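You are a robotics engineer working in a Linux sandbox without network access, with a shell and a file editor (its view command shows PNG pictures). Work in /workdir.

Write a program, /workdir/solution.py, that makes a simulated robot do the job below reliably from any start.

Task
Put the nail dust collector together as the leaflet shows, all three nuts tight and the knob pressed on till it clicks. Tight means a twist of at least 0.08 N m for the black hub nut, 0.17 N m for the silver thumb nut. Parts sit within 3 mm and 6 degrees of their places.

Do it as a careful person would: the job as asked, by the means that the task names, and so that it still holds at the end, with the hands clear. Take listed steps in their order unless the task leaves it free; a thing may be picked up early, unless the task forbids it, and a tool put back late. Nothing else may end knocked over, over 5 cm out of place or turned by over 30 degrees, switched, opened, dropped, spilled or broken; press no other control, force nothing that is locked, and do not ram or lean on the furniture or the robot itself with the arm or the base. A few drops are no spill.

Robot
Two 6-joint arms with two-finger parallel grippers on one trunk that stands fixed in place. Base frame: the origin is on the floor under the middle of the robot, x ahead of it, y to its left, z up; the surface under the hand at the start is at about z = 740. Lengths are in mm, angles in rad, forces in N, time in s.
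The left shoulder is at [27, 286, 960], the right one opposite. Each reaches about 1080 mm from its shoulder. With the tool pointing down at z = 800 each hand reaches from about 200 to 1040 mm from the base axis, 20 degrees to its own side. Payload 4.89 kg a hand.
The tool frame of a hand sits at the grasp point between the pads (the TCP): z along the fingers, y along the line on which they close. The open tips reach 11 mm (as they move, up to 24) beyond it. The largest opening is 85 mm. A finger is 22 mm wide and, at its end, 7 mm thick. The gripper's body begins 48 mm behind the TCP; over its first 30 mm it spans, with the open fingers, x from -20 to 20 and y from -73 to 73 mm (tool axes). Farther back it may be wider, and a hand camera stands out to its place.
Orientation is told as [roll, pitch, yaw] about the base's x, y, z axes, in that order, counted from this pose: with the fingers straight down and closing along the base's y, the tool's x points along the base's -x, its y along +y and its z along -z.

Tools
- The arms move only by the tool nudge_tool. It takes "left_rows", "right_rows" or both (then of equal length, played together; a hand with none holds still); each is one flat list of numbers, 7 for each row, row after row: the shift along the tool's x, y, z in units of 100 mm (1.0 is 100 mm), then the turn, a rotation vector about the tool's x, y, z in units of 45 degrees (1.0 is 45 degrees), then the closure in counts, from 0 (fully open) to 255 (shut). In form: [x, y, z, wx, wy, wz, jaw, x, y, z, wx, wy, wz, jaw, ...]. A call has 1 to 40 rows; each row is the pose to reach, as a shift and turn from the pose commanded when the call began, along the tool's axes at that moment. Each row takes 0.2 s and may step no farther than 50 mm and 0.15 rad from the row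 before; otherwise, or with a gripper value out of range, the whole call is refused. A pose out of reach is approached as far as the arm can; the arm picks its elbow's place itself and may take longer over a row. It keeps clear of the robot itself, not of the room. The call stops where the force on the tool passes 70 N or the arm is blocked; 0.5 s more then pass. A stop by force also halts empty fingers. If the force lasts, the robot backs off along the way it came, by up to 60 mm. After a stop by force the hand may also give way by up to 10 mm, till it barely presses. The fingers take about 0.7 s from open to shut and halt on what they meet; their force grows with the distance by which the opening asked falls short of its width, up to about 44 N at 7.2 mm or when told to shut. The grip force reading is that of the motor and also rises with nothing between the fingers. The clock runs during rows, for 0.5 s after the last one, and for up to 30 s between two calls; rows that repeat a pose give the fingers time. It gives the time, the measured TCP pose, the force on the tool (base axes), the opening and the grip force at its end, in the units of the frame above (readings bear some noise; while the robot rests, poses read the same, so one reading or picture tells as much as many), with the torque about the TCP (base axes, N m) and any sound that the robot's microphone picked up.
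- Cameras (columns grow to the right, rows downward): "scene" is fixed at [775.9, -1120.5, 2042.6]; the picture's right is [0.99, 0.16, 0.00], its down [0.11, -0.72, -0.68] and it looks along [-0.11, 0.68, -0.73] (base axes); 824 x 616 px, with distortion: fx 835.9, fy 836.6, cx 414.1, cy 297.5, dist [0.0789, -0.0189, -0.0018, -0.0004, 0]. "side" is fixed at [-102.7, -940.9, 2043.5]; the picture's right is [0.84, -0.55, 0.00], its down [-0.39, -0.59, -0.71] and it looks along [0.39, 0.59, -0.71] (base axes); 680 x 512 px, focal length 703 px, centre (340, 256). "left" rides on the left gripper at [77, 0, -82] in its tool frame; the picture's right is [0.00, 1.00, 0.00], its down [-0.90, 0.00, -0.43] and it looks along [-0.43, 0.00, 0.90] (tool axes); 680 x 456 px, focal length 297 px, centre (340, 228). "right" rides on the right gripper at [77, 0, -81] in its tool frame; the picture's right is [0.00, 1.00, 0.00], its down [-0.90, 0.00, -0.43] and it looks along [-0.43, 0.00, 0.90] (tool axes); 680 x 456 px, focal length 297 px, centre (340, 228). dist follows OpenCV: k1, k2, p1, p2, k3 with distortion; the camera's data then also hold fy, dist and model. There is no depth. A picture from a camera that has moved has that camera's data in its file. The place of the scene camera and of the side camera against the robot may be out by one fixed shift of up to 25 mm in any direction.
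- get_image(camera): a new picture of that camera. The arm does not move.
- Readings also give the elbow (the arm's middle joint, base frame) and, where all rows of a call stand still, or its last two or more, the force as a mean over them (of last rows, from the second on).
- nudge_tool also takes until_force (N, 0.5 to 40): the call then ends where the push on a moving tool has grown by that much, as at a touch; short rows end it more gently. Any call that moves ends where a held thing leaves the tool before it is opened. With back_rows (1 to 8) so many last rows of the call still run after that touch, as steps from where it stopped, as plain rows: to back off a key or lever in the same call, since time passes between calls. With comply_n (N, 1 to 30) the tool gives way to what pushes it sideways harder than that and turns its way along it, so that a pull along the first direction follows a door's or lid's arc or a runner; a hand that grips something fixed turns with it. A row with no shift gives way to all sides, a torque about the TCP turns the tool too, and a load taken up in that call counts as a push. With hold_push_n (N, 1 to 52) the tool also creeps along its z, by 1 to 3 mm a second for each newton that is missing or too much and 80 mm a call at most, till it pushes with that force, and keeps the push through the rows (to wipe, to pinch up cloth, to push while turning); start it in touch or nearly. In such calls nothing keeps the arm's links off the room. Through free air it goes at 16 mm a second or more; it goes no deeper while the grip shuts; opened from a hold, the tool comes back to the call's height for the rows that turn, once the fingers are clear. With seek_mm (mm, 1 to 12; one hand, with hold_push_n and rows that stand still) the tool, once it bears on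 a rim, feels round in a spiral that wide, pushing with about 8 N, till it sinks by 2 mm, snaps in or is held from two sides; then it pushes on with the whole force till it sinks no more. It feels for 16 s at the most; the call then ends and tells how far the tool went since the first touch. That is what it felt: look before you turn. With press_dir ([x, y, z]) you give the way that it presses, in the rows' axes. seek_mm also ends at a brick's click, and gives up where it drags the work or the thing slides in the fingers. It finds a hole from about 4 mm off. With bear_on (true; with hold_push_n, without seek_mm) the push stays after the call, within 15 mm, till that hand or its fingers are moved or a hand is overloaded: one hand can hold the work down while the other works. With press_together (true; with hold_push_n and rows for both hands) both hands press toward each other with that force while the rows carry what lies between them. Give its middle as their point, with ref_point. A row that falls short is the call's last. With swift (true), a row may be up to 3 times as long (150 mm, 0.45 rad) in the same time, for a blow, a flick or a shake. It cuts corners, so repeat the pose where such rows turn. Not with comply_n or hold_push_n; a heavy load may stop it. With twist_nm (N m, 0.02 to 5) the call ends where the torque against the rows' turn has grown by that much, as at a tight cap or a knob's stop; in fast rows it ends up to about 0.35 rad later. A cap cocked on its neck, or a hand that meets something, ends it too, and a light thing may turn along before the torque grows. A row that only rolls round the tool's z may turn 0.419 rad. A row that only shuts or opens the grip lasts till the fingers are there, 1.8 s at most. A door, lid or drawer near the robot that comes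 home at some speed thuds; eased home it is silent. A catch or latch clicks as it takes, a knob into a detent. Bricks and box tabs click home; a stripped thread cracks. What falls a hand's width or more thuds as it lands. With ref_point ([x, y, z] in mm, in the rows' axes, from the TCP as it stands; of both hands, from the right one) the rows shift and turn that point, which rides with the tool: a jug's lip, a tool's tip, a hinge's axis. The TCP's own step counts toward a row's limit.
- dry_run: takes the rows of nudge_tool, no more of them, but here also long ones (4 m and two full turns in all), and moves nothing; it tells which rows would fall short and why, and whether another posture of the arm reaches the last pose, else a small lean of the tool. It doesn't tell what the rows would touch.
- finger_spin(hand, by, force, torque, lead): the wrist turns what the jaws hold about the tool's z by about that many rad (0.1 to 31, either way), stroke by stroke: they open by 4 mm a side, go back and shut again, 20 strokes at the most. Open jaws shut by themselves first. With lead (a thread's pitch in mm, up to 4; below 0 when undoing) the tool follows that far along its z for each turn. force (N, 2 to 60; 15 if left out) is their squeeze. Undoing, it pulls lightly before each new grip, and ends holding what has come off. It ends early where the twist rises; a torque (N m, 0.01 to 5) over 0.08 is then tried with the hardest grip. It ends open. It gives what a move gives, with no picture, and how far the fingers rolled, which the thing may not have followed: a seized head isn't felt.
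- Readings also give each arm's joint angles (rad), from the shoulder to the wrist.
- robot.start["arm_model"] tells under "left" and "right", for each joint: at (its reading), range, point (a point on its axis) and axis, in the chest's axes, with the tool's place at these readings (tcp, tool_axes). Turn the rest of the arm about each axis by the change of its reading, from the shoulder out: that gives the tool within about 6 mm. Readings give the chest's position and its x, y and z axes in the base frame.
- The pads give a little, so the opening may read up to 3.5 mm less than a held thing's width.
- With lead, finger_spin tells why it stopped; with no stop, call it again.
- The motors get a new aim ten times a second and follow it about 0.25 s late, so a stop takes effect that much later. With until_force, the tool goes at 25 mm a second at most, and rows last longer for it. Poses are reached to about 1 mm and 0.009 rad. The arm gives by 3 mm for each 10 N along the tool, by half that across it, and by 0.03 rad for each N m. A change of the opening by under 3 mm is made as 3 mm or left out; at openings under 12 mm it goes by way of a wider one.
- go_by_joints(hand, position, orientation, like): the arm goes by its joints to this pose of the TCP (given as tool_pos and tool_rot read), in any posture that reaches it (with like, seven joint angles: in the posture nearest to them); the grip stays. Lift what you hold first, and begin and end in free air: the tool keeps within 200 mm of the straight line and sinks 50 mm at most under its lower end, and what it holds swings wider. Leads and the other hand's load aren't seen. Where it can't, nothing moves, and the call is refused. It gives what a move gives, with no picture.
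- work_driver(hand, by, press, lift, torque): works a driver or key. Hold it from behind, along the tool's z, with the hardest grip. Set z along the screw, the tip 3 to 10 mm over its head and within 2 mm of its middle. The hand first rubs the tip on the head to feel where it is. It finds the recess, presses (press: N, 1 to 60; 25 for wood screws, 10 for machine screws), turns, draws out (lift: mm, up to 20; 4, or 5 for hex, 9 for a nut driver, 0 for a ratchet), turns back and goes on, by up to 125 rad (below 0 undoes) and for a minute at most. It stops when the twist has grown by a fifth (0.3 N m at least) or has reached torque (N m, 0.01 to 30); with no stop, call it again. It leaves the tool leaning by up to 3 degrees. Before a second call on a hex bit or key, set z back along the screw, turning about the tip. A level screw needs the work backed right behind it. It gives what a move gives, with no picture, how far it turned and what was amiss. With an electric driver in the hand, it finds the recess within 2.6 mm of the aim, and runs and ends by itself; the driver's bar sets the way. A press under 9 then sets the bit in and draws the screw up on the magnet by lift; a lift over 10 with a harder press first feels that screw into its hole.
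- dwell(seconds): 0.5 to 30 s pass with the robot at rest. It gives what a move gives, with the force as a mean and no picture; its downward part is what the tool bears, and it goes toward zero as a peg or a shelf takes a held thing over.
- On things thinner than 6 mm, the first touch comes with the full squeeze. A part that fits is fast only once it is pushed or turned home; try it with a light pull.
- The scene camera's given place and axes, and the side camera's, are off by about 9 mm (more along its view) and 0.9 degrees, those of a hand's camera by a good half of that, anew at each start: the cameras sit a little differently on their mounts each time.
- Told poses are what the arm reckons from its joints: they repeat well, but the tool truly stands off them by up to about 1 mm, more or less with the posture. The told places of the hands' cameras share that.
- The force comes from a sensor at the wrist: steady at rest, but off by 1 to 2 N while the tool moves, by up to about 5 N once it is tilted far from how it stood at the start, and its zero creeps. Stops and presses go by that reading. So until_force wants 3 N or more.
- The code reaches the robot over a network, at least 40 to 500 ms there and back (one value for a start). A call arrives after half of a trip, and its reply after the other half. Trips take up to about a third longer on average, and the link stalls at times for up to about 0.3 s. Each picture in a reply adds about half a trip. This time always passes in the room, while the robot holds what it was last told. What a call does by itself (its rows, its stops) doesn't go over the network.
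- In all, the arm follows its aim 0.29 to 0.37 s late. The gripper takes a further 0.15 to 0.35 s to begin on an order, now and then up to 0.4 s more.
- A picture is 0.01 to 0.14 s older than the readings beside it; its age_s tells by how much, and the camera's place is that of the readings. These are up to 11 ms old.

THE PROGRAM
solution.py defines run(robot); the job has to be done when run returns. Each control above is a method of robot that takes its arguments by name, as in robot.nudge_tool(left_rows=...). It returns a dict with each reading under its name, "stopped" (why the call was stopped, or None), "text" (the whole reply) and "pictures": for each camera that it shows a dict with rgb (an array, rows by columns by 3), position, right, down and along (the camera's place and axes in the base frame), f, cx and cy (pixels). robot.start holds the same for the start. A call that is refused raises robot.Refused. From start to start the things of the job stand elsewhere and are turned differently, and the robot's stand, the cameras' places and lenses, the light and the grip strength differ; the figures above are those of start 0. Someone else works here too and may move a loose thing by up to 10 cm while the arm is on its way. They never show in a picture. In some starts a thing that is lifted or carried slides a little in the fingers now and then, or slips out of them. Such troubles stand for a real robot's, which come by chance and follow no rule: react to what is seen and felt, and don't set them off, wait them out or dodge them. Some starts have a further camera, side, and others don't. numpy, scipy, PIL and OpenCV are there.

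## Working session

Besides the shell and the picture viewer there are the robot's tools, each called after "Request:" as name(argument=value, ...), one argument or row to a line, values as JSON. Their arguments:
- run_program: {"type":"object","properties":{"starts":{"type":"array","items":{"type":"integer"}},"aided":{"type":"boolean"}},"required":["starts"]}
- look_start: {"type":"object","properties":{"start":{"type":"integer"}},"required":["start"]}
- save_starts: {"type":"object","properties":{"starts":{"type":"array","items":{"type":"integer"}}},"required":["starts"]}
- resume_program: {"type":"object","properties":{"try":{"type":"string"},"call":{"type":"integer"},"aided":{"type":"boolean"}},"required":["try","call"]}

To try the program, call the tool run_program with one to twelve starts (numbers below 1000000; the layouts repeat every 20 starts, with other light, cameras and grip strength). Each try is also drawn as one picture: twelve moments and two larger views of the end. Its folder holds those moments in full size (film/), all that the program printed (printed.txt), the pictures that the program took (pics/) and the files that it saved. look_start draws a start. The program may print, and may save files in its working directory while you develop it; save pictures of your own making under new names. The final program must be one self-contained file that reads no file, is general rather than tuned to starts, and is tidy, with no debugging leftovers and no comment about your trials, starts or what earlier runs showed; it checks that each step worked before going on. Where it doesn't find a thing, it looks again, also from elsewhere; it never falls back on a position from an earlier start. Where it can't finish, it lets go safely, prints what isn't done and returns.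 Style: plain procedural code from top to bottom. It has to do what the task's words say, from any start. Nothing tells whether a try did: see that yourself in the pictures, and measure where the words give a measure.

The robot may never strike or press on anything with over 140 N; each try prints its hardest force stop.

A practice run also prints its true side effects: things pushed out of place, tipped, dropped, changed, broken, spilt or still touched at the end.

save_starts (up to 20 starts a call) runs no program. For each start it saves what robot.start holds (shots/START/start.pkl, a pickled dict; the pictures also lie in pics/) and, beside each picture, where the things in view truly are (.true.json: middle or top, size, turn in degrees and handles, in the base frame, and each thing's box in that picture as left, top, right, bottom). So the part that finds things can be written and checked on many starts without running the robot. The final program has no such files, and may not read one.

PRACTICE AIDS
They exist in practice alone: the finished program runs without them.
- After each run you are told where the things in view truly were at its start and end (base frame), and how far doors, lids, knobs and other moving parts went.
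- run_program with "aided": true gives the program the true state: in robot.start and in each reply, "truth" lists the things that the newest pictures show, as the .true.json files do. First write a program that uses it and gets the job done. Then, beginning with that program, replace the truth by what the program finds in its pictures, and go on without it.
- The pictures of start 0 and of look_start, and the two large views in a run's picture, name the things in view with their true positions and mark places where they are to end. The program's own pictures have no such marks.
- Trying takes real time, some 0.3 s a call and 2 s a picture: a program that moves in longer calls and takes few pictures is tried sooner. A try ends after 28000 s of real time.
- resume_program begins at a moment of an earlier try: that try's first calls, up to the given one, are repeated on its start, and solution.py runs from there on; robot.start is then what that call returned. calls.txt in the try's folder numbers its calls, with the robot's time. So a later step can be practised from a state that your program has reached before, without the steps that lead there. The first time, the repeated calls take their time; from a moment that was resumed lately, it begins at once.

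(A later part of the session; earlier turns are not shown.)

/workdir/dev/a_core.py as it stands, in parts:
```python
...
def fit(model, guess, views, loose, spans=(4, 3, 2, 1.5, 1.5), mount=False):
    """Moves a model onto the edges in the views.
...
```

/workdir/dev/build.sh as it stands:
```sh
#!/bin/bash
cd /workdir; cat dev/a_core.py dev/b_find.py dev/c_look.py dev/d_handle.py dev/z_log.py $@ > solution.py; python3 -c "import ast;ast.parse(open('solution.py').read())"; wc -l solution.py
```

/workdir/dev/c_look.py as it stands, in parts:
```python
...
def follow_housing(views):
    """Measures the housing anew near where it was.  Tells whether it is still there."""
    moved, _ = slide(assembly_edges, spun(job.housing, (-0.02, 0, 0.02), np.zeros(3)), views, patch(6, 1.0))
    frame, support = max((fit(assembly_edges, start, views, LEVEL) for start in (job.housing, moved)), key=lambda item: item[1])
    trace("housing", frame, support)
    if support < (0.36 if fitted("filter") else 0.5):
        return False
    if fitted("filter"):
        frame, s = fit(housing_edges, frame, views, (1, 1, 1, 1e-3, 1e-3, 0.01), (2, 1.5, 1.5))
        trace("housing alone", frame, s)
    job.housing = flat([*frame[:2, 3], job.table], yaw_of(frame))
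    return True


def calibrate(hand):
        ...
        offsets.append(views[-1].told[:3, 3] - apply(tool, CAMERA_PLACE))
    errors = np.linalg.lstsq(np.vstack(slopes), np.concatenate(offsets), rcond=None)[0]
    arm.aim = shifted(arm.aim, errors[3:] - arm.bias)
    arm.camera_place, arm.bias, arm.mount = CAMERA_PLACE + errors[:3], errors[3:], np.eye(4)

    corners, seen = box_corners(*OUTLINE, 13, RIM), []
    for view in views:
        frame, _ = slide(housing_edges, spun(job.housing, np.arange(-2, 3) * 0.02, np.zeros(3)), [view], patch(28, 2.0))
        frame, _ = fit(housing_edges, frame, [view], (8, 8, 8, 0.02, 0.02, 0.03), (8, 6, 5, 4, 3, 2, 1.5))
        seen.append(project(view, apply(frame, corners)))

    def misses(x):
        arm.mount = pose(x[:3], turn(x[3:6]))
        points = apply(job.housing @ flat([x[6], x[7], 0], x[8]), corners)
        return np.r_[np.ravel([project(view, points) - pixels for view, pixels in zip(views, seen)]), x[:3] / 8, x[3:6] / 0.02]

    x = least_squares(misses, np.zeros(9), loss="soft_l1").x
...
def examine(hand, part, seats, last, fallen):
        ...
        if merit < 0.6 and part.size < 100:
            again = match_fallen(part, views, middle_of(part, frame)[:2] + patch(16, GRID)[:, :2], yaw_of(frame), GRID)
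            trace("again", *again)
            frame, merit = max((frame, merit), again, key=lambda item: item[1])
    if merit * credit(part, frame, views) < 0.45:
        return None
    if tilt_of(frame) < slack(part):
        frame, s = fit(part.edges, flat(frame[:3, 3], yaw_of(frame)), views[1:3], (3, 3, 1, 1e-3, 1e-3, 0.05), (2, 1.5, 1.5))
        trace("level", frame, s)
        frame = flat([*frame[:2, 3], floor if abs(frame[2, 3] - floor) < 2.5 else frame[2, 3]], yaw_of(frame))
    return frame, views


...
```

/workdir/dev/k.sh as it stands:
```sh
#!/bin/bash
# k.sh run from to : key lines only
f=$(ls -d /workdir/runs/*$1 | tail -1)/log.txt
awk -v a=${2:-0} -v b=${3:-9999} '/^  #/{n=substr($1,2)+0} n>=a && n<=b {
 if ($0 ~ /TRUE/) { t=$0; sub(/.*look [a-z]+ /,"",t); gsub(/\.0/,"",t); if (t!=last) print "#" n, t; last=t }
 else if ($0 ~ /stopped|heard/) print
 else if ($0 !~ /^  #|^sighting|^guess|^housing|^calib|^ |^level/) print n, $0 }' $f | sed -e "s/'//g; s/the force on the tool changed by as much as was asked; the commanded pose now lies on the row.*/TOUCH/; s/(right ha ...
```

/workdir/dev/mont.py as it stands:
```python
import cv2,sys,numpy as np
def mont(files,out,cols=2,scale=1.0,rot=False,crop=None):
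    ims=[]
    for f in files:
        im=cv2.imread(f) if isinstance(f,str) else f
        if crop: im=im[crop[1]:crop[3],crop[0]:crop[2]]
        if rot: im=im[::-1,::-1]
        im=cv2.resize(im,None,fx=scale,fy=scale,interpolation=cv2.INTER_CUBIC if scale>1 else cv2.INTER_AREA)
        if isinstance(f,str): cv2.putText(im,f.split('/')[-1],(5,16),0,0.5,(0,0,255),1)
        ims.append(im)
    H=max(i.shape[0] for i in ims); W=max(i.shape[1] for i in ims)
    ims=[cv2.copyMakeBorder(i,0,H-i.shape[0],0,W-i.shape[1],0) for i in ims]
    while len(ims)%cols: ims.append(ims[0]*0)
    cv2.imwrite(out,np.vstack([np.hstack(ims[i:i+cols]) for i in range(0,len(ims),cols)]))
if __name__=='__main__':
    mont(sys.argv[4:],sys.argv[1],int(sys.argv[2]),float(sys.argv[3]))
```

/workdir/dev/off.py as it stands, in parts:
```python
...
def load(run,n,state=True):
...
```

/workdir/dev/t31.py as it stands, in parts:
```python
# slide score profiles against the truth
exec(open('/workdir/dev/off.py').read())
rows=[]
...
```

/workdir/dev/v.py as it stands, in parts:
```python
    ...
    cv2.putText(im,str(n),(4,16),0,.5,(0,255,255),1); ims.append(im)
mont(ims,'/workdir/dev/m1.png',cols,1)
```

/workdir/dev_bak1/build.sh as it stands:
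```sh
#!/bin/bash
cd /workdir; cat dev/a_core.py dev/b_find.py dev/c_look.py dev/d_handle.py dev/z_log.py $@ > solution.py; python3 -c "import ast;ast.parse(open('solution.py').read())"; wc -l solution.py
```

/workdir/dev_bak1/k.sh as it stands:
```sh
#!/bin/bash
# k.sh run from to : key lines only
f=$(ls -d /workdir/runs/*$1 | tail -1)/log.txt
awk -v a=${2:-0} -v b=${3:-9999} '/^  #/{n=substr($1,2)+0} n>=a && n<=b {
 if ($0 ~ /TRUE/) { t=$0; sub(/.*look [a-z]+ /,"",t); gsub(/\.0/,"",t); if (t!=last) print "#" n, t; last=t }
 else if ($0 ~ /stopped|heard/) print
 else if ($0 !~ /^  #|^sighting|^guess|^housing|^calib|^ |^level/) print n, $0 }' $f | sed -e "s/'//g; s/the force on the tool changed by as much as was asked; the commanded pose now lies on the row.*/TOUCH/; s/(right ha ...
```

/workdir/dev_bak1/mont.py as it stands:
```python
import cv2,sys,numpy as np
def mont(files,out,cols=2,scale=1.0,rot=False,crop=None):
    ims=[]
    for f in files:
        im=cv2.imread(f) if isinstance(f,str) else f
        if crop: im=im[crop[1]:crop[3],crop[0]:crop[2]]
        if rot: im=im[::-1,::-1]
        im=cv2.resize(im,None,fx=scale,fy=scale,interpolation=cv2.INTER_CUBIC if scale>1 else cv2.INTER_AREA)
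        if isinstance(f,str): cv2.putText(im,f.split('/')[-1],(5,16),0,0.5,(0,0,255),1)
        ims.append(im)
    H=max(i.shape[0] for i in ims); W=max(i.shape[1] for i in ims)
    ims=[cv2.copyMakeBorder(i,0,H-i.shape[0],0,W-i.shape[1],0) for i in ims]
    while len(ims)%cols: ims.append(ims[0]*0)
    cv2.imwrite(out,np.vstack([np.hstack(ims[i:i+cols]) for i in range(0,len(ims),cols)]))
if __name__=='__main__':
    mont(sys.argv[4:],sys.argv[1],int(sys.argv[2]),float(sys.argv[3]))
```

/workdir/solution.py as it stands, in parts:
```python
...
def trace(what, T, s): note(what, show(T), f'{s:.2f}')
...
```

Request:
run_program(
  starts=[1021,1023,1026,1032,2020,2027,2029,2035,3022,3030,4013,4014],
  aided=true,
)

```text
start 1021: the program ran to its end; ended at 682 s after 328 calls; force stops 0; side effects: none; picture: runs/013_start1021/film.png
truly, at the start (base frame, mm): collector housing middle [726.0, 46.0, 784.0], turned -88.0 degrees; fan motor middle [645.0, -123.0, 768.0], turned -90.0 degrees; fan wheel middle [750.0, -150.0, 756.0], turned -90.0 degrees; pleated filter middle [840.0, 360.0, 758.0], turned -96.0 degrees; grille middle [625.0, 328.0, 757.0], turned -30.0 degrees; wrist pad middle [833.0, -165.0, 764.0], turned -90.0 degrees; black hub nut middle [660.0, -170.0, 754.0], turned 80.0 degrees; silver thumb nut middle [700.0, -266.0, 755.0], turned 75.0 degrees; silver thumb nut middle [748.0, -347.0, 747.0], turned -94.0 degrees; speed knob middle [643.0, -303.0, 748.0], turned 42.0 degrees; parts board middle [759.0, 298.0, 744.0], turned -90.0 degrees; parts board middle [730.0, -185.0, 744.0], turned -90.0 degrees
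truly, at the end (base frame, mm): collector housing middle [726.0, 46.0, 784.0], turned -88.0 degrees; fan motor middle [753.0, 47.0, 768.0], turned -178.0 degrees; fan wheel middle [736.0, -60.0, 788.0], turned -85.0 degrees; pleated filter middle [840.0, 360.0, 758.0], turned -96.0 degrees; grille middle [625.0, 328.0, 757.0], turned -30.0 degrees; wrist pad middle [833.0, -165.0, 764.0], turned -90.0 degrees; black hub nut middle [660.0, -170.0, 754.0], turned 79.0 degrees; silver thumb nut middle [700.0, -266.0, 755.0], turned 75.0 degrees; silver thumb nut middle [748.0, -347.0, 747.0], turned -94.0 degrees; speed knob middle [643.0, -303.0, 748.0], turned 42.0 degrees; parts board middle [730.0, -185.0, 744.0], turned -90.0 degrees; dust collector leaflet middle [1037.0, 39.0, 873.0], turned -90.0 degrees; parts board middle [759.0, 298.0, 744.0], turned -90.0 degrees; purple towel middle [768.0, 564.0, 763.0], its own corners [[690.0, 628.0, 743.0], [762.0, 511.0, 742.0], [879.0, 507.0, 743.0], [733.0, 646.0, 751.0]], 25% lying open
#39 t75 motor: it slipped out of the fingers
#79 t186 motor: it slipped out of the fingers
#97 t221 motor: it slipped out of the fingers
#151 t351 motor: fitted
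#165 t380 fan: it slipped out of the fingers
#230 t502 fan: the fingers met something on their way to it
#276 t591 fan: the fingers met something on their way to it
#328 t681   File "solution.py", line 1684, in send |     if job.reply['clock'] > DEV.cap: raise TimeoutError('dev time cap') |                                      ^^^^^^^^^^^^^^^^^^^^^^^^^^^^^^^^^^ | TimeoutError: dev time cap
#328 t681 real 1799 cpu 150

start 1023: the program ran to its end; ended at 684 s after 316 calls; force stops 0; side effects: none; picture: runs/013_start1023/film.png
truly, at the start (base frame, mm): collector housing middle [670.0, -4.0, 784.0], turned 4.0 degrees; fan motor middle [597.0, -184.0, 768.0], turned 101.0 degrees; fan wheel middle [700.0, -200.0, 756.0], turned -90.0 degrees; pleated filter middle [787.0, 268.0, 758.0], turned -89.0 degrees; grille middle [623.0, 286.0, 757.0], turned -100.0 degrees; wrist pad middle [783.0, -215.0, 764.0], turned -90.0 degrees; black hub nut middle [595.0, -240.0, 754.0], turned 90.0 degrees; silver thumb nut middle [660.0, -327.0, 755.0], turned -141.0 degrees; silver thumb nut middle [697.0, -388.0, 747.0], turned -138.0 degrees; speed knob middle [582.0, -285.0, 756.0], turned 96.0 degrees; parts board middle [680.0, -235.0, 744.0], turned -90.0 degrees; parts board middle [709.0, 267.0, 744.0], turned -89.0 degrees
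truly, at the end (base frame, mm): collector housing middle [670.0, -4.0, 784.0], turned 4.0 degrees; fan motor middle [668.0, 22.0, 768.0], turned -87.0 degrees; fan wheel middle [668.0, 22.0, 770.0], turned -115.0 degrees; pleated filter middle [787.0, 268.0, 758.0], turned -89.0 degrees; grille middle [623.0, 286.0, 757.0], turned -100.0 degrees; wrist pad middle [783.0, -215.0, 764.0], turned -90.0 degrees; black hub nut middle [712.0, 74.0, 759.0], turned 165.0 degrees; silver thumb nut middle [660.0, -327.0, 755.0], turned -141.0 degrees; silver thumb nut middle [697.0, -388.0, 747.0], turned -138.0 degrees; speed knob middle [582.0, -285.0, 756.0], turned 96.0 degrees; parts board middle [680.0, -235.0, 744.0], turned -90.0 degrees; dust collector leaflet middle [983.0, 1.0, 873.0], turned -90.0 degrees; purple towel middle [718.0, 514.0, 763.0], its own corners [[640.0, 578.0, 743.0], [712.0, 461.0, 742.0], [829.0, 457.0, 743.0], [684.0, 596.0, 751.0]], 25% lying open; parts board middle [709.0, 267.0, 744.0], turned -89.0 degrees
#38 t80 motor: it slipped out of the fingers
#86 t209 motor: it slipped out of the fingers
#136 t306 motor: fitted
#151 t340 fan: it slipped out of the fingers
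#177 t392 fan: it slipped out of the fingers
#197 t424 fan: fitted
#212 t458 hub nut: it slipped out of the fingers
#237 t511 hub nut: it slipped out of the fingers
#316 t683   File "solution.py", line 1684, in send |     if job.reply['clock'] > DEV.cap: raise TimeoutError('dev time cap') |                                      ^^^^^^^^^^^^^^^^^^^^^^^^^^^^^^^^^^ | TimeoutError: dev time cap
#316 t683 real 1739 cpu 119

start 1026: the program ran to its end; ended at 681 s after 309 calls; force stops 0; side effects: dust hub nut is still touched; picture: runs/013_start1026/film.png
truly, at the start (base frame, mm): collector housing middle [694.0, -40.0, 784.0], turned -85.0 degrees; fan motor middle [645.0, -223.0, 768.0], turned -90.0 degrees; fan wheel middle [732.0, -247.0, 756.0], turned -177.0 degrees; pleated filter middle [827.0, 205.0, 758.0], turned -88.0 degrees; grille middle [648.0, 168.0, 757.0], turned 178.0 degrees; wrist pad middle [835.0, -224.0, 764.0], turned -86.0 degrees; black hub nut middle [620.0, -306.0, 754.0], turned -135.0 degrees; silver thumb nut middle [705.0, -353.0, 755.0], turned 90.0 degrees; silver thumb nut middle [778.0, -357.0, 755.0], turned 57.0 degrees; speed knob middle [645.0, -353.0, 756.0], turned 90.0 degrees; parts board middle [730.0, -285.0, 744.0], turned -90.0 degrees; parts board middle [749.0, 203.0, 744.0], turned -88.0 degrees
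truly, at the end (base frame, mm): collector housing middle [694.0, -40.0, 784.0], turned -85.0 degrees; fan motor middle [721.0, -37.0, 768.0], turned 5.0 degrees; fan wheel middle [721.0, -38.0, 770.0], turned -159.0 degrees; pleated filter middle [827.0, 205.0, 758.0], turned -88.0 degrees; grille middle [648.0, 168.0, 757.0], turned 178.0 degrees; wrist pad middle [835.0, -224.0, 764.0], turned -86.0 degrees; black hub nut middle [562.0, -135.0, 759.0], turned -23.0 degrees; silver thumb nut middle [705.0, -353.0, 755.0], turned 90.0 degrees; silver thumb nut middle [778.0, -357.0, 755.0], turned 57.0 degrees; speed knob middle [645.0, -353.0, 756.0], turned 90.0 degrees; parts board middle [730.0, -285.0, 744.0], turned -90.0 degrees; purple towel middle [768.0, 464.0, 763.0], its own corners [[690.0, 528.0, 743.0], [762.0, 411.0, 742.0], [879.0, 407.0, 743.0], [734.0, 546.0, 751.0]], 25% lying open; parts board middle [749.0, 203.0, 744.0], turned -88.0 degrees
#38 t82 motor: it slipped out of the fingers
#63 t158 motor: it slipped out of the fingers
#117 t290 motor: fitted
#131 t322 fan: it slipped out of the fingers
#174 t408 fan: it slipped out of the fingers
#212 t471 fan: fitted
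#226 t502 hub nut: it slipped out of the fingers
#291 t648 hub nut: it slipped out of the fingers
#309 t681   File "solution.py", line 1684, in send |     if job.reply['clock'] > DEV.cap: raise TimeoutError('dev time cap') |                                      ^^^^^^^^^^^^^^^^^^^^^^^^^^^^^^^^^^ | TimeoutError: dev time cap
#309 t681 real 1929 cpu 137

start 1032: the program ran to its end; ended at 682 s after 332 calls; force stops 0; side effects: none; picture: runs/013_start1032/film.png
truly, at the start (base frame, mm): collector housing middle [691.0, 55.0, 784.0], turned 107.0 degrees; fan motor middle [645.0, -123.0, 768.0], turned -90.0 degrees; fan wheel middle [750.0, -150.0, 756.0], turned -90.0 degrees; pleated filter middle [861.0, 381.0, 758.0], turned 177.0 degrees; grille middle [672.0, 341.0, 757.0], turned 89.0 degrees; wrist pad middle [833.0, -165.0, 764.0], turned -90.0 degrees; black hub nut middle [648.0, -208.0, 754.0], turned 166.0 degrees; silver thumb nut middle [703.0, -229.0, 755.0], turned 90.0 degrees; silver thumb nut middle [778.0, -337.0, 747.0], turned -80.0 degrees; speed knob middle [645.0, -253.0, 756.0], turned 90.0 degrees; parts board middle [756.0, 323.0, 744.0], turned -89.0 degrees; parts board middle [730.0, -185.0, 744.0], turned -90.0 degrees; purple towel middle [768.0, 564.0, 763.0], its own corners [[690.0, 628.0, 743.0], [762.0, 511.0, 742.0], [879.0, 507.0, 743.0], [734.0, 646.0, 751.0]], 25% lying open
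truly, at the end (base frame, mm): collector housing middle [691.0, 55.0, 784.0], turned 107.0 degrees; fan motor middle [665.0, 47.0, 768.0], turned -73.0 degrees; fan wheel middle [665.0, 47.0, 770.0], turned -158.0 degrees; pleated filter middle [861.0, 381.0, 758.0], turned 177.0 degrees; grille middle [672.0, 341.0, 757.0], turned 89.0 degrees; wrist pad middle [833.0, -165.0, 764.0], turned -90.0 degrees; black hub nut middle [703.0, 9.0, 773.0], turned -39.0 degrees; silver thumb nut middle [703.0, -229.0, 755.0], turned 90.0 degrees; silver thumb nut middle [778.0, -337.0, 747.0], turned -80.0 degrees; speed knob middle [645.0, -253.0, 756.0], turned 90.0 degrees; parts board middle [756.0, 323.0, 744.0], turned -89.0 degrees; purple towel middle [768.0, 564.0, 763.0], its own corners [[690.0, 628.0, 743.0], [762.0, 511.0, 742.0], [879.0, 507.0, 743.0], [734.0, 646.0, 751.0]], 25% lying open
#32 t63 motor: the fingers met something on their way to it
#51 t94 motor: it slipped out of the fingers
#68 t125 motor: it slipped out of the fingers
#94 t209 motor: it slipped out of the fingers
#117 t255 motor: it slipped out of the fingers
#154 t348 motor: fitted
#169 t379 fan: it slipped out of the fingers
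#215 t469 fan: it slipped out of the fingers
#236 t509 fan: it slipped out of the fingers
#268 t558 fan: fitted
#283 t587 hub nut: it slipped out of the fingers
#304 t624 hub nut: it slipped out of the fingers
#332 t682   File "solution.py", line 1684, in send |     if job.reply['clock'] > DEV.cap: raise TimeoutError('dev time cap') |                                      ^^^^^^^^^^^^^^^^^^^^^^^^^^^^^^^^^^ | TimeoutError: dev time cap
#332 t682 real 1837 cpu 122

start 2020: the program ran to its end; ended at 680 s after 298 calls; force stops 0; side effects: none; picture: runs/013_start2020/film.png
truly, at the start (base frame, mm): collector housing middle [646.0, 42.0, 784.0], turned -84.0 degrees; fan motor middle [527.0, -129.0, 768.0], turned -153.0 degrees; fan wheel middle [650.0, -150.0, 756.0], turned -90.0 degrees; pleated filter middle [722.0, 328.0, 758.0], turned -92.0 degrees; grille middle [566.0, 333.0, 757.0], turned -92.0 degrees; wrist pad middle [733.0, -165.0, 764.0], turned -90.0 degrees; black hub nut middle [528.0, -233.0, 754.0], turned 29.0 degrees; silver thumb nut middle [617.0, -274.0, 755.0], turned 148.0 degrees; silver thumb nut middle [653.0, -354.0, 747.0], turned 109.0 degrees; speed knob middle [561.0, -282.0, 756.0], turned -86.0 degrees; parts board middle [644.0, 331.0, 744.0], turned -92.0 degrees; dust collector leaflet middle [924.0, 179.0, 873.0], turned -91.0 degrees; parts board middle [630.0, -185.0, 744.0], turned -90.0 degrees
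truly, at the end (base frame, mm): collector housing middle [646.0, 42.0, 784.0], turned -84.0 degrees; fan motor middle [527.0, -129.0, 768.0], turned -153.0 degrees; fan wheel middle [650.0, -150.0, 756.0], turned -98.0 degrees; pleated filter middle [673.0, 44.0, 804.0], turned -84.0 degrees; grille middle [674.0, 44.0, 823.0], turned -84.0 degrees; wrist pad middle [735.0, -165.0, 764.0], turned -89.0 degrees; black hub nut middle [528.0, -233.0, 754.0], turned 29.0 degrees; silver thumb nut middle [663.0, -71.0, 750.0], turned 143.0 degrees; silver thumb nut middle [780.0, -72.0, 753.0], turned 1.0 degrees; speed knob middle [561.0, -282.0, 756.0], turned -87.0 degrees; parts board middle [630.0, -185.0, 744.0], turned -90.0 degrees; dust collector leaflet middle [924.0, 179.0, 873.0], turned -91.0 degrees; purple towel middle [668.0, 564.0, 763.0], its own corners [[590.0, 628.0, 743.0], [662.0, 511.0, 742.0], [779.0, 507.0, 743.0], [634.0, 646.0, 751.0]], 25% lying open; parts board middle [644.0, 331.0, 744.0], turned -92.0 degrees
#43 t84 filter: it slipped out of the fingers
#77 t144 filter: fitted
#95 t181 grille: it slipped out of the fingers
#120 t258 grille: it slipped out of the fingers
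#154 t343 grille: fitted
#169 t376 thumb nut: it slipped out of the fingers
#190 t427 thumb nut: the fingers shut to 15.5 mm
#215 t483 thumb nut: it slipped out of the fingers
#280 t632 thumb nut: it slipped out of the fingers
#298 t680   File "solution.py", line 1684, in send |     if job.reply['clock'] > DEV.cap: raise TimeoutError('dev time cap') |                                      ^^^^^^^^^^^^^^^^^^^^^^^^^^^^^^^^^^ | TimeoutError: dev time cap
#298 t680 real 1953 cpu 271

start 2027: the program ran to its end; ended at 382 s after 155 calls; force stops 0; side effects: none; picture: runs/013_start2027/film.png
truly, at the start (base frame, mm): collector housing middle [737.0, 171.0, 784.0], turned -86.0 degrees; fan motor middle [577.0, -53.0, 768.0], turned -57.0 degrees; fan wheel middle [692.0, -49.0, 756.0], turned -79.0 degrees; pleated filter middle [777.0, 404.0, 758.0], turned -87.0 degrees; grille middle [569.0, 432.0, 757.0], turned 165.0 degrees; wrist pad middle [803.0, -164.0, 764.0], turned 82.0 degrees; black hub nut middle [597.0, -108.0, 754.0], turned 101.0 degrees; silver thumb nut middle [668.0, -158.0, 755.0], turned 101.0 degrees; silver thumb nut middle [741.0, -169.0, 755.0], turned 112.0 degrees; speed knob middle [574.0, -203.0, 756.0], turned 104.0 degrees; parts board middle [699.0, 400.0, 744.0], turned -87.0 degrees; parts board middle [679.0, -86.0, 744.0], turned -79.0 degrees
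truly, at the end (base frame, mm): collector housing middle [737.0, 171.0, 784.0], turned -86.0 degrees; fan motor middle [577.0, -53.0, 768.0], turned -57.0 degrees; fan wheel middle [692.0, -49.0, 756.0], turned -79.0 degrees; pleated filter middle [841.0, 244.0, 800.0], turned -89.0 degrees; grille middle [569.0, 432.0, 757.0], turned 165.0 degrees; wrist pad middle [803.0, -164.0, 764.0], turned 82.0 degrees; black hub nut middle [597.0, -108.0, 754.0], turned 101.0 degrees; silver thumb nut middle [668.0, -158.0, 755.0], turned 101.0 degrees; silver thumb nut middle [741.0, -169.0, 755.0], turned 112.0 degrees; speed knob middle [574.0, -203.0, 756.0], turned 104.0 degrees; parts board middle [699.0, 400.0, 744.0], turned -87.0 degrees; purple towel middle [718.0, 664.0, 763.0], its own corners [[640.0, 728.0, 743.0], [712.0, 611.0, 742.0], [829.0, 607.0, 743.0], [684.0, 746.0, 751.0]], 25% lying open
#43 t83 filter: it slipped out of the fingers
#154 t378 Stopped: the filter was not found.  Not done: filter, grille, thumb nut, thumb nut
#155 t382 real 1210 cpu 236

start 2029: the program ran to its end; ended at 686 s after 303 calls; force stops 0; side effects: none; picture: runs/013_start2029/film.png
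truly, at the start (base frame, mm): collector housing middle [684.0, -1.0, 784.0], turned 101.0 degrees; fan motor middle [611.0, -170.0, 768.0], turned -96.0 degrees; fan wheel middle [700.0, -200.0, 756.0], turned -90.0 degrees; pleated filter middle [786.0, 257.0, 758.0], turned -91.0 degrees; grille middle [599.0, 293.0, 757.0], turned -115.0 degrees; wrist pad middle [783.0, -215.0, 764.0], turned -90.0 degrees; black hub nut middle [595.0, -240.0, 754.0], turned 90.0 degrees; silver thumb nut middle [681.0, -291.0, 755.0], turned 96.0 degrees; silver thumb nut middle [782.0, -316.0, 755.0], turned -149.0 degrees; speed knob middle [602.0, -324.0, 756.0], turned 76.0 degrees; parts board middle [680.0, -235.0, 744.0], turned -90.0 degrees; parts board middle [708.0, 258.0, 744.0], turned -91.0 degrees
truly, at the end (base frame, mm): collector housing middle [683.0, -1.0, 784.0], turned 101.0 degrees; fan motor middle [611.0, -170.0, 768.0], turned -96.0 degrees; fan wheel middle [697.0, -198.0, 756.0], turned -89.0 degrees; pleated filter middle [657.0, -7.0, 804.0], turned -79.0 degrees; grille middle [657.0, -7.0, 823.0], turned -79.0 degrees; wrist pad middle [783.0, -215.0, 764.0], turned -90.0 degrees; black hub nut middle [595.0, -240.0, 754.0], turned 90.0 degrees; silver thumb nut middle [635.0, -413.0, 752.0], turned 90.0 degrees; silver thumb nut middle [672.0, -83.0, 830.0], turned -81.0 degrees; speed knob middle [602.0, -324.0, 756.0], turned 76.0 degrees; parts board middle [680.0, -235.0, 744.0], turned -90.0 degrees; purple towel middle [718.0, 514.0, 763.0], its own corners [[640.0, 578.0, 743.0], [712.0, 461.0, 742.0], [829.0, 457.0, 743.0], [684.0, 596.0, 751.0]], 25% lying open; parts board middle [708.0, 258.0, 744.0], turned -91.0 degrees
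#43 t89 filter: it slipped out of the fingers
#77 t182 filter: fitted
#95 t223 grille: it slipped out of the fingers
#121 t304 grille: it slipped out of the fingers
#141 t338 grille: fitted
#155 t367 thumb nut: it slipped out of the fingers
#176 t406 thumb nut: it slipped out of the fingers
#197 t453 thumb nut: it slipped out of the fingers
#271 t615 thumb nut: fitted
#303 t685   File "solution.py", line 1684, in send |     if job.reply['clock'] > DEV.cap: raise TimeoutError('dev time cap') |                                      ^^^^^^^^^^^^^^^^^^^^^^^^^^^^^^^^^^ | TimeoutError: dev time cap
#303 t685 real 1990 cpu 226

start 2035: the program ran to its end; ended at 681 s after 264 calls; force stops 0; side effects: dust nut1 on the floor; picture: runs/013_start2035/film.png
truly, at the start (base frame, mm): collector housing middle [647.0, 47.0, 784.0], turned -81.0 degrees; fan motor middle [545.0, -123.0, 768.0], turned -90.0 degrees; fan wheel middle [650.0, -150.0, 756.0], turned -90.0 degrees; pleated filter middle [738.0, 295.0, 758.0], turned -90.0 degrees; grille middle [520.0, 322.0, 757.0], turned -60.0 degrees; wrist pad middle [765.0, -144.0, 764.0], turned -103.0 degrees; black hub nut middle [552.0, -302.0, 746.0], turned -76.0 degrees; silver thumb nut middle [605.0, -253.0, 755.0], turned 90.0 degrees; silver thumb nut middle [654.0, -332.0, 747.0], turned -135.0 degrees; speed knob middle [543.0, -184.0, 756.0], turned 24.0 degrees; parts board middle [630.0, -185.0, 744.0], turned -90.0 degrees; parts board middle [660.0, 295.0, 744.0], turned -90.0 degrees; dust collector leaflet middle [930.0, 55.0, 873.0], turned -90.0 degrees
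truly, at the end (base frame, mm): collector housing middle [647.0, 47.0, 784.0], turned -81.0 degrees; fan motor middle [545.0, -123.0, 768.0], turned -90.0 degrees; fan wheel middle [653.0, -151.0, 756.0], turned -100.0 degrees; pleated filter middle [674.0, 52.0, 804.0], turned -81.0 degrees; grille middle [675.0, 52.0, 823.0], turned -81.0 degrees; wrist pad middle [765.0, -144.0, 764.0], turned -103.0 degrees; black hub nut middle [552.0, -302.0, 746.0], turned -76.0 degrees; silver thumb nut middle [707.0, -59.0, 747.0], turned -53.0 degrees; silver thumb nut middle [-744.0, -1825.0, 13.0], turned 169.0 degrees; speed knob middle [543.0, -184.0, 756.0], turned 24.0 degrees; dust collector leaflet middle [935.0, 56.0, 873.0], turned -89.0 degrees; parts board middle [630.0, -185.0, 744.0], turned -90.0 degrees; purple towel middle [668.0, 564.0, 763.0], its own corners [[590.0, 628.0, 743.0], [662.0, 511.0, 742.0], [779.0, 507.0, 743.0], [633.0, 646.0, 751.0]], 25% lying open; parts board middle [660.0, 295.0, 744.0], turned -90.0 degrees
#43 t96 filter: it slipped out of the fingers
#77 t197 filter: fitted
#95 t239 grille: it slipped out of the fingers
#120 t289 grille: it slipped out of the fingers
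#154 t385 grille: fitted
#169 t423 thumb nut: it slipped out of the fingers
#188 t480 thumb nut: the fingers met something on their way to it
#219 t557 thumb nut: it slipped out of the fingers
#244 t625 thumb nut: it slipped out of the fingers
#263 t680 thumb nut: the fingers met something on their way to it
#264 t681   File "solution.py", line 1684, in send |     if job.reply['clock'] > DEV.cap: raise TimeoutError('dev time cap') |                                      ^^^^^^^^^^^^^^^^^^^^^^^^^^^^^^^^^^ | TimeoutError: dev time cap
#264 t681 real 1912 cpu 262

start 3022: the program ran to its end; ended at 501 s after 234 calls; force stops 0; side effects: none; picture: runs/013_start3022/film.png
truly, at the start (base frame, mm): collector housing middle [654.0, 105.0, 784.0], turned 163.0 degrees; fan motor middle [595.0, -73.0, 768.0], turned -90.0 degrees; fan wheel middle [700.0, -100.0, 756.0], turned -90.0 degrees; pleated filter middle [788.0, 345.0, 758.0], turned -90.0 degrees; grille middle [632.0, 345.0, 757.0], turned -90.0 degrees; wrist pad middle [783.0, -115.0, 764.0], turned -90.0 degrees; black hub nut middle [612.0, -124.0, 754.0], turned -29.0 degrees; silver thumb nut middle [671.0, -188.0, 755.0], turned 48.0 degrees; silver thumb nut middle [711.0, -303.0, 747.0], turned 159.0 degrees; speed knob middle [582.0, -186.0, 756.0], turned -166.0 degrees; parts board middle [710.0, 345.0, 744.0], turned -90.0 degrees; parts board middle [680.0, -135.0, 744.0], turned -90.0 degrees; dust collector leaflet middle [980.0, 105.0, 873.0], turned -90.0 degrees; purple towel middle [718.0, 614.0, 763.0], its own corners [[640.0, 678.0, 743.0], [712.0, 561.0, 742.0], [829.0, 557.0, 743.0], [684.0, 696.0, 751.0]], 25% lying open
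truly, at the end (base frame, mm): collector housing middle [654.0, 105.0, 784.0], turned 163.0 degrees; fan motor middle [595.0, -73.0, 768.0], turned -90.0 degrees; fan wheel middle [700.0, -100.0, 756.0], turned -90.0 degrees; pleated filter middle [788.0, 345.0, 758.0], turned -90.0 degrees; grille middle [632.0, 345.0, 757.0], turned -90.0 degrees; wrist pad middle [698.0, 165.0, 803.0], turned -16.0 degrees; black hub nut middle [612.0, -124.0, 754.0], turned -30.0 degrees; silver thumb nut middle [671.0, -188.0, 755.0], turned 48.0 degrees; silver thumb nut middle [711.0, -303.0, 747.0], turned 159.0 degrees; speed knob middle [611.0, 191.0, 803.0], turned 48.0 degrees; purple towel middle [718.0, 614.0, 763.0], its own corners [[640.0, 678.0, 743.0], [712.0, 561.0, 742.0], [829.0, 557.0, 743.0], [684.0, 696.0, 751.0]], 25% lying open; parts board middle [710.0, 345.0, 744.0], turned -90.0 degrees
#38 t79 knob: it slipped out of the fingers
#82 t171 knob: it slipped out of the fingers
#168 t345 knob: fitted
#187 t386 pad: it slipped out of the fingers
#213 t449 pad: it slipped out of the fingers
#233 t496 pad: fitted
#233 t496 The dust collector is put together.
#234 t500 real 1323 cpu 77

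start 3030: the program ran to its end; ended at 683 s after 286 calls; force stops 0; side effects: none; picture: runs/013_start3030/film.png
truly, at the start (base frame, mm): collector housing middle [652.0, 67.0, 784.0], turned -91.0 degrees; fan motor middle [595.0, -123.0, 768.0], turned -90.0 degrees; fan wheel middle [700.0, -150.0, 756.0], turned -90.0 degrees; pleated filter middle [788.0, 295.0, 758.0], turned -90.0 degrees; grille middle [599.0, 324.0, 757.0], turned 116.0 degrees; wrist pad middle [823.0, -120.0, 763.0], turned 62.0 degrees; black hub nut middle [567.0, -213.0, 754.0], turned 57.0 degrees; silver thumb nut middle [655.0, -253.0, 755.0], turned 90.0 degrees; silver thumb nut middle [753.0, -242.0, 755.0], turned -120.0 degrees; speed knob middle [616.0, -171.0, 756.0], turned -88.0 degrees; parts board middle [710.0, 295.0, 744.0], turned -90.0 degrees; parts board middle [680.0, -185.0, 744.0], turned -90.0 degrees; dust collector leaflet middle [985.0, 119.0, 873.0], turned -89.0 degrees; purple towel middle [718.0, 564.0, 763.0], its own corners [[640.0, 628.0, 743.0], [712.0, 511.0, 742.0], [829.0, 507.0, 743.0], [684.0, 646.0, 751.0]], 25% lying open
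truly, at the end (base frame, mm): collector housing middle [652.0, 66.0, 784.0], turned -91.0 degrees; fan motor middle [595.0, -123.0, 768.0], turned -90.0 degrees; fan wheel middle [700.0, -150.0, 756.0], turned -90.0 degrees; pleated filter middle [788.0, 295.0, 758.0], turned -90.0 degrees; grille middle [599.0, 324.0, 757.0], turned 116.0 degrees; wrist pad middle [442.0, 154.0, 759.0], turned -180.0 degrees; black hub nut middle [567.0, -213.0, 754.0], turned 57.0 degrees; silver thumb nut middle [655.0, -253.0, 755.0], turned 90.0 degrees; silver thumb nut middle [753.0, -242.0, 755.0], turned -120.0 degrees; speed knob middle [580.0, 2.0, 803.0], turned 164.0 degrees; parts board middle [710.0, 295.0, 744.0], turned -90.0 degrees; parts board middle [680.0, -185.0, 744.0], turned -90.0 degrees
#38 t79 knob: it slipped out of the fingers
#61 t126 knob: it slipped out of the fingers
#106 t207 knob: fitted
#128 t258 pad: it slipped out of the fingers
#149 t328 pad: the fingers shut to 0.0 mm
#165 t363 pad: the fingers shut to 34.4 mm
#182 t416 pad: the fingers shut to 34.0 mm
#198 t448 pad: the fingers shut to 33.1 mm
#286 t683   File "solution.py", line 1684, in send |     if job.reply['clock'] > DEV.cap: raise TimeoutError('dev time cap') |                                      ^^^^^^^^^^^^^^^^^^^^^^^^^^^^^^^^^^ | TimeoutError: dev time cap
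#286 t683 real 1800 cpu 179

start 4013: the program ran to its end; ended at 488 s after 234 calls; force stops 0; side effects: none; picture: runs/013_start4013/film.png
truly, at the start (base frame, mm): collector housing middle [539.0, 51.0, 784.0], turned 86.0 degrees; fan motor middle [545.0, -123.0, 768.0], turned -90.0 degrees; fan wheel middle [650.0, -150.0, 756.0], turned -90.0 degrees; pleated filter middle [723.0, 314.0, 758.0], turned -85.0 degrees; grille middle [568.0, 301.0, 757.0], turned -85.0 degrees; wrist pad middle [733.0, -165.0, 764.0], turned -90.0 degrees; black hub nut middle [533.0, -177.0, 754.0], turned 124.0 degrees; silver thumb nut middle [605.0, -253.0, 755.0], turned 90.0 degrees; silver thumb nut middle [699.0, -279.0, 755.0], turned 171.0 degrees; speed knob middle [529.0, -286.0, 756.0], turned -151.0 degrees; parts board middle [645.0, 308.0, 744.0], turned -85.0 degrees; parts board middle [630.0, -185.0, 744.0], turned -90.0 degrees; purple towel middle [668.0, 564.0, 763.0], its own corners [[590.0, 628.0, 743.0], [662.0, 511.0, 742.0], [779.0, 507.0, 743.0], [634.0, 646.0, 751.0]], 25% lying open; dust collector leaflet middle [931.0, 55.0, 873.0], turned -91.0 degrees
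truly, at the end (base frame, mm): collector housing middle [539.0, 51.0, 784.0], turned 86.0 degrees; fan motor middle [545.0, -123.0, 768.0], turned -90.0 degrees; fan wheel middle [650.0, -150.0, 756.0], turned -90.0 degrees; pleated filter middle [723.0, 314.0, 758.0], turned -85.0 degrees; grille middle [568.0, 301.0, 757.0], turned -85.0 degrees; wrist pad middle [608.0, 21.0, 803.0], turned -94.0 degrees; black hub nut middle [533.0, -177.0, 754.0], turned 124.0 degrees; silver thumb nut middle [605.0, -253.0, 755.0], turned 90.0 degrees; silver thumb nut middle [699.0, -279.0, 755.0], turned 171.0 degrees; speed knob middle [614.0, 111.0, 803.0], turned -22.0 degrees; purple towel middle [668.0, 564.0, 763.0], its own corners [[590.0, 628.0, 743.0], [662.0, 511.0, 742.0], [779.0, 507.0, 743.0], [634.0, 646.0, 751.0]], 25% lying open; parts board middle [645.0, 308.0, 744.0], turned -85.0 degrees; parts board middle [630.0, -185.0, 744.0], turned -90.0 degrees
#40 t81 knob: it slipped out of the fingers
#61 t129 knob: the fingers shut to 0.0 mm
#147 t301 knob: fitted
#169 t352 pad: it slipped out of the fingers
#185 t398 pad: the fingers met something on their way to it
#203 t433 pad: it lay too close to the housing, and was drawn aside
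#233 t484 pad: fitted
#233 t484 The dust collector is put together.
#234 t488 real 1302 cpu 57

start 4014: the program ran to its end; ended at 320 s after 170 calls; force stops 0; side effects: none; picture: runs/013_start4014/film.png
truly, at the start (base frame, mm): collector housing middle [599.0, 96.0, 784.0], turned -86.0 degrees; fan motor middle [545.0, -73.0, 768.0], turned -90.0 degrees; fan wheel middle [650.0, -100.0, 756.0], turned -90.0 degrees; pleated filter middle [736.0, 363.0, 758.0], turned -90.0 degrees; grille middle [535.0, 445.0, 757.0], turned 8.0 degrees; wrist pad middle [733.0, -115.0, 764.0], turned -90.0 degrees; black hub nut middle [545.0, -140.0, 754.0], turned 90.0 degrees; silver thumb nut middle [616.0, -217.0, 755.0], turned -18.0 degrees; silver thumb nut middle [720.0, -229.0, 755.0], turned -161.0 degrees; speed knob middle [545.0, -203.0, 756.0], turned 90.0 degrees; parts board middle [630.0, -135.0, 744.0], turned -90.0 degrees; parts board middle [658.0, 363.0, 744.0], turned -90.0 degrees
truly, at the end (base frame, mm): collector housing middle [599.0, 96.0, 784.0], turned -86.0 degrees; fan motor middle [545.0, -73.0, 768.0], turned -90.0 degrees; fan wheel middle [650.0, -100.0, 756.0], turned -90.0 degrees; pleated filter middle [736.0, 363.0, 758.0], turned -90.0 degrees; grille middle [535.0, 445.0, 757.0], turned 8.0 degrees; wrist pad middle [527.0, 115.0, 803.0], turned 94.0 degrees; black hub nut middle [545.0, -140.0, 754.0], turned 90.0 degrees; silver thumb nut middle [616.0, -217.0, 755.0], turned -18.0 degrees; silver thumb nut middle [720.0, -229.0, 755.0], turned -161.0 degrees; speed knob middle [534.0, 25.0, 803.0], turned 12.0 degrees; parts board middle [658.0, 363.0, 744.0], turned -90.0 degrees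; purple towel middle [668.0, 614.0, 763.0], its own corners [[590.0, 678.0, 743.0], [662.0, 561.0, 742.0], [779.0, 557.0, 743.0], [633.0, 696.0, 751.0]], 25% lying open; parts board middle [630.0, -135.0, 744.0], turned -90.0 degrees
#40 t80 knob: it slipped out of the fingers
#82 t147 knob: fitted
#105 t199 pad: it slipped out of the fingers
#121 t233 pad: the fingers met something on their way to it
#139 t267 pad: it lay too close to the housing, and was drawn aside
#169 t316 pad: fitted
#169 t316 The dust collector is put together.
#170 t320 real 803 cpu 23
```

```bash
cd /workdir; bash dev/build.sh; bash dev/k.sh start1021 151 330 140 | grep -v "hunt credit" | head -60
```

```text
1714 solution.py
#151 TRUE [753,47,768] yaw -178 tilt 0
151 confirm [-0.02 -0.1 8.87] yaw 0.0 tilt 0.7 0.86
151 PRINT motor: fitted
151 STEP fan 151
#153 TRUE [750,-150,756] yaw -90 tilt 0
157 three views [750.92 -149.49 749.41] yaw -80.5 tilt 3.0 0.98
157 grip: blocked 75.0 (min 75.0) gap 43.0 final True in-hand pitch 0.00 [750.27 -149.08 782.59] yaw 84.5 tilt 180.0 1.48
161 taken [-0.38 0. 34.22] seen [-1.16 0.12 33.77] [-1.16 0.12 33.77] yaw 165.0 tilt 179.2 -0.40
163 DROP 5 of 11
165 PRINT fan: it slipped out of the fingers
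#170 TRUE [735,-60,788] yaw -75 tilt 65
174 first fit [753.57 44.46 762.84] yaw -87.3 tilt 15.3 0.13
178 three views [749.64 -40.19 799.71] yaw 0.1 tilt 20.1 0.38
182 five views [747.68 -33.38 806.01] yaw 160.0 tilt 24.6 0.34
182 again [749.42 -33.94 804.17] yaw 160.4 tilt 22.4 0.35
188 three views [763.89 -49.54 743.58] yaw 144.0 tilt 7.0 0.04
192 five views [756.2 -50.45 752.88] yaw -80.1 tilt 31.9 0.04
192 again [759.05 -40.46 803.92] yaw -144.4 tilt 16.4 0.28
202 three views [737.82 -50.43 754.96] yaw 40.0 tilt 22.5 0.04
206 five views [743.06 -48.26 752.99] yaw -143.8 tilt 3.3 0.04
206 again [732.95 -31.91 814.51] yaw -0.7 tilt 34.0 0.38
219 first fit [752. 48.1 762.17] yaw -87.7 tilt 4.6 0.18
223 three views [716.73 -69.75 832.02] yaw 110.8 tilt 43.2 0.25
227 five views [716.33 -70.16 832.47] yaw 110.8 tilt 42.9 0.16
227 again [735.01 -52.17 784.67] yaw -3.8 tilt 66.5 0.60
227 grip: blocked 0.0 (min 0.0) gap 43.0 final False in-hand pitch 0.85 [736.83 -70.63 809.5] yaw 95.6 tilt 162.4 2.40
 #230 t502.4 l 12r until_force=5 p[737.3 -71.3 812.4] y96 e[0.4 -0.7 2.9] F[-1.7,0.8,0.2] Mz-0.01 g42.4/0.1 stopped in row 12 : TOUCH
230 PRINT fan: the fingers met something on their way to it
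#236 TRUE [737,-60,788] yaw -81 tilt 65
240 first fit [737.05 -51.39 786.63] yaw -3.5 tilt 64.8 0.71
244 three views [757.09 -29.21 812.2] yaw 2.6 tilt 56.9 0.41
248 five views [763.46 -36.23 796.79] yaw 51.5 tilt 17.7 0.30
248 again [754.7 -36.46 808.03] yaw 27.6 tilt 46.1 0.33
265 first fit [752.3 47.73 762.02] yaw -87.7 tilt 3.7 0.18
269 three views [723.85 -77.14 828.4] yaw 83.1 tilt 44.7 0.31
273 five views [723.35 -77.45 828.84] yaw 83.1 tilt 44.5 0.24
273 again [736.91 -52.14 784.93] yaw -0.2 tilt 61.8 0.53
273 grip: blocked 0.0 (min 0.0) gap 43.0 final False in-hand pitch 1.08 [737.07 -64.04 811.72] yaw 90.8 tilt 180.0 2.56
 #276 t590.9 l 12r until_force=5 p[737.5 -64.4 817.7] y91 e[0.4 -0.3 6.] F[-1.4,0.6,1.4] Mz0.03 g42.4/0.1 stopped in row 12 : TOUCH
276 PRINT fan: the fingers met something on their way to it
#282 TRUE [736,-60,788] yaw -85 tilt 65
286 first fit [735.41 -51.88 787.68] yaw -0.2 tilt 62.7 0.71
303 first fit [752. 47.91 761.88] yaw -87.7 tilt 5.3 0.19
307 three views [745.82 -95.46 816.18] yaw 110.3 tilt 42.9 0.27
311 five views [762.99 -87.33 805.05] yaw -0.4 tilt 6.0 0.18
311 again [770.95 -80.47 804.05] yaw 55.2 tilt 46.8 0.23
328 Traceback (most recent call last):
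328 TimeoutError: dev time cap
328 
328 PRINT File "solution.py",line 1684,in send | if job.reply[clock] > DEV.cap: raise TimeoutError(dev time cap) | ^^^^^^^^^^^^^^^^^^^^^^^^^
328 PRINT real 1799 cpu 150
```

```bash
cd /workdir; bash dev/k.sh start2027 40 160 130 | head -50
```

```text
41 DROP 6 of 10
43 PRINT filter: it slipped out of the fingers
#48 TRUE [841,244,800] yaw -89 tilt 29
52 first fit [765.26 172.53 792.82] yaw -86.2 tilt 1.9 0.19
52 hunt credit 0.86 [769.36 201.78 826.92] yaw 93.7 tilt 32.2 0.26
52 hunt credit 0.83 [807.87 136.51 802.98] yaw 78.9 tilt 42.8 0.27
64 three views [816.07 305.93 759.88] yaw -0.3 tilt 6.9 0.04
68 five views [824.56 301.17 759.61] yaw 2.3 tilt 15.3 0.04
82 first fit [764.37 172.11 794.45] yaw -85.5 tilt 1.1 0.17
82 hunt credit 0.80 [842.5 209.78 781.63] yaw -97.6 tilt 35.0 0.26
82 hunt credit 0.80 [859.09 234.18 784.97] yaw -68.9 tilt 31.9 0.34
102 three views [828.4 306.75 735.1] yaw 179.7 tilt 3.2 0.03
106 five views [815.01 301.71 753.4] yaw -177.7 tilt 0.0 0.03
114 three views [835.16 193.94 753.65] yaw 1.8 tilt 13.8 0.05
119 five views [817.97 202.79 753.77] yaw 2.0 tilt 0.6 0.04
135 first fit [764.18 172.86 794.39] yaw -86.1 tilt 0.1 0.18
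135 hunt credit 0.83 [853.55 231.28 788.45] yaw -69.9 tilt 32.3 0.36
135 hunt credit 0.83 [815.77 262.71 802.14] yaw -67.9 tilt 35.9 0.44
139 three views [815.75 263.48 802.02] yaw -67.7 tilt 36.0 0.25
143 five views [815.67 262.93 802.3] yaw -67.6 tilt 36.3 0.20
154 PRINT Stopped: the filter was not found. Not done: filter,grille,thumb nut,thumb nut
155 PRINT real 1210 cpu 236
```

```bash
cd /workdir; python3 - <<'E'
exec(open('/workdir/dev/off.py').read())
ims=[]
for run,n in (('013_start1021',170),('013_start1021',172),('013_start2027',48),('013_start2027',50)):
    v=load(run,n); im=np.ascontiguousarray(v.raw[::-1,::-1,::-1]); cv2.putText(im,f'{run} {n}',(4,446),0,.5,(0,0,255),1); ims.append(im)
mont(ims,'/workdir/dev/m1.png',2,1)
E
grep -A8 "^DROP" runs/013_start1021/log.txt | cut -c1-150 | sed -n 20,32p
```

```text
--
DROP 5 of 11
  #164 t378.4 r 8r p[752.4  -5.8 880.8] y23 e[ 0.5 -0.   0.4] F[0.5, 0.3, 0.1] Mz0.01 g41.6/0.1
  #165 t379.9 r 1r p[752.3  -5.7 880.5] y23 e[-0.1  0.1 -0.3] F[0.6, -0.2, 0.2] Mz0.02 g0.0/29.4
PRINT fan: it slipped out of the fingers
  #166 t381.2 r 1r p[752.3  -5.7 880.5] y23 e[-0.1  0.1 -0.3] F[0.5, -0.4, -0.1] Mz0.01 g10.1/0.1
  #167 t382.1 r 1r p[752.3  -5.8 880.5] y23 e[-0.1  0.  -0.3] F[0.4, -0.4, 0.1] Mz0.02 g10.1/0.0
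  #168 t383.0 r 1r p[752.3  -5.8 880.5] y23 e[-0.1  0.  -0.3] F[0.4, -0.2, 0.1] Mz0.02 g10.1/0.0
  #169 t384.7 r 5r p[707.3  -5.5 900.3] y0 e[-0.7  0.  -0.4] F[0.6, 0.3, 0.5] Mz0.0 g85.3/0.0
  #170 look right TRUE [735.0, -60.0, 788.0] yaw -75.0 tilt 65
```

View /workdir/dev/m1.png

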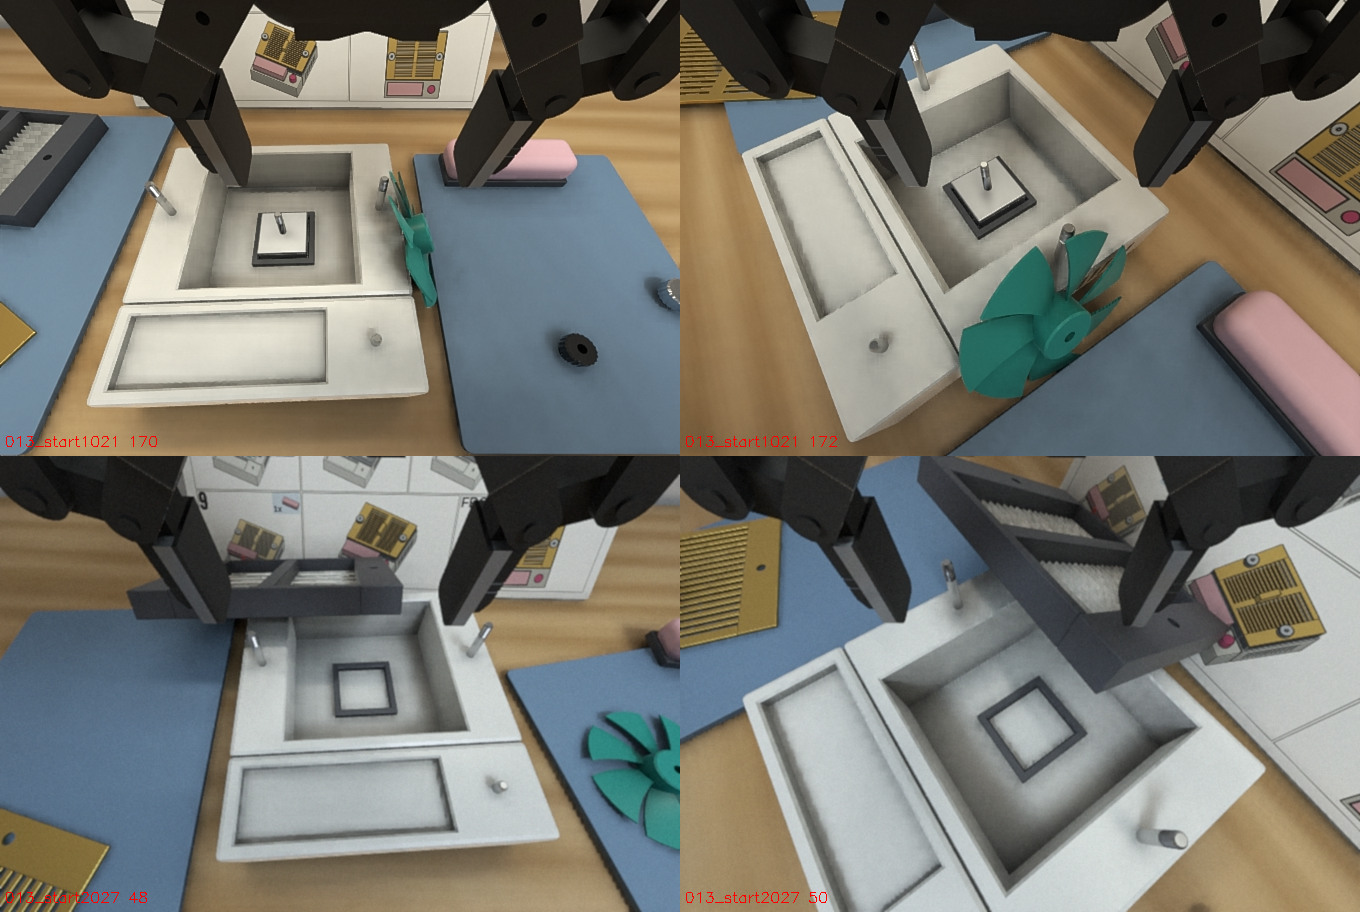

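```bash
cd /workdir; python3 - <<'E'
p='dev/c_look.py'; s=open(p).read()
s=s.replace("frame, s = fit(","frame, _ = fit(").replace('trace("housing alone", frame, s)','trace("housing alone", frame, _)').replace('trace("level", frame, s)','trace("level", frame, _)')
open(p,'w').write(s)
E
cat > dev/final.sh <<'E'
#!/bin/bash
# the program without the practice log
cd /workdir; cat dev/a_core.py dev/b_find.py dev/c_look.py dev/d_handle.py | grep -v "trace(" > solution.py
python3 -c "import ast;ast.parse(open('solution.py').read())" && wc -l solution.py
E
bash dev/final.sh; grep -n "trace\|DEV\|note(" solution.py; python3 -m pyflakes solution.py 2>&1 | head; rm -rf dev_bak2; cp -r dev dev_bak2
```

```text
1645 solution.py
python3.13: No module named pyflakes
```

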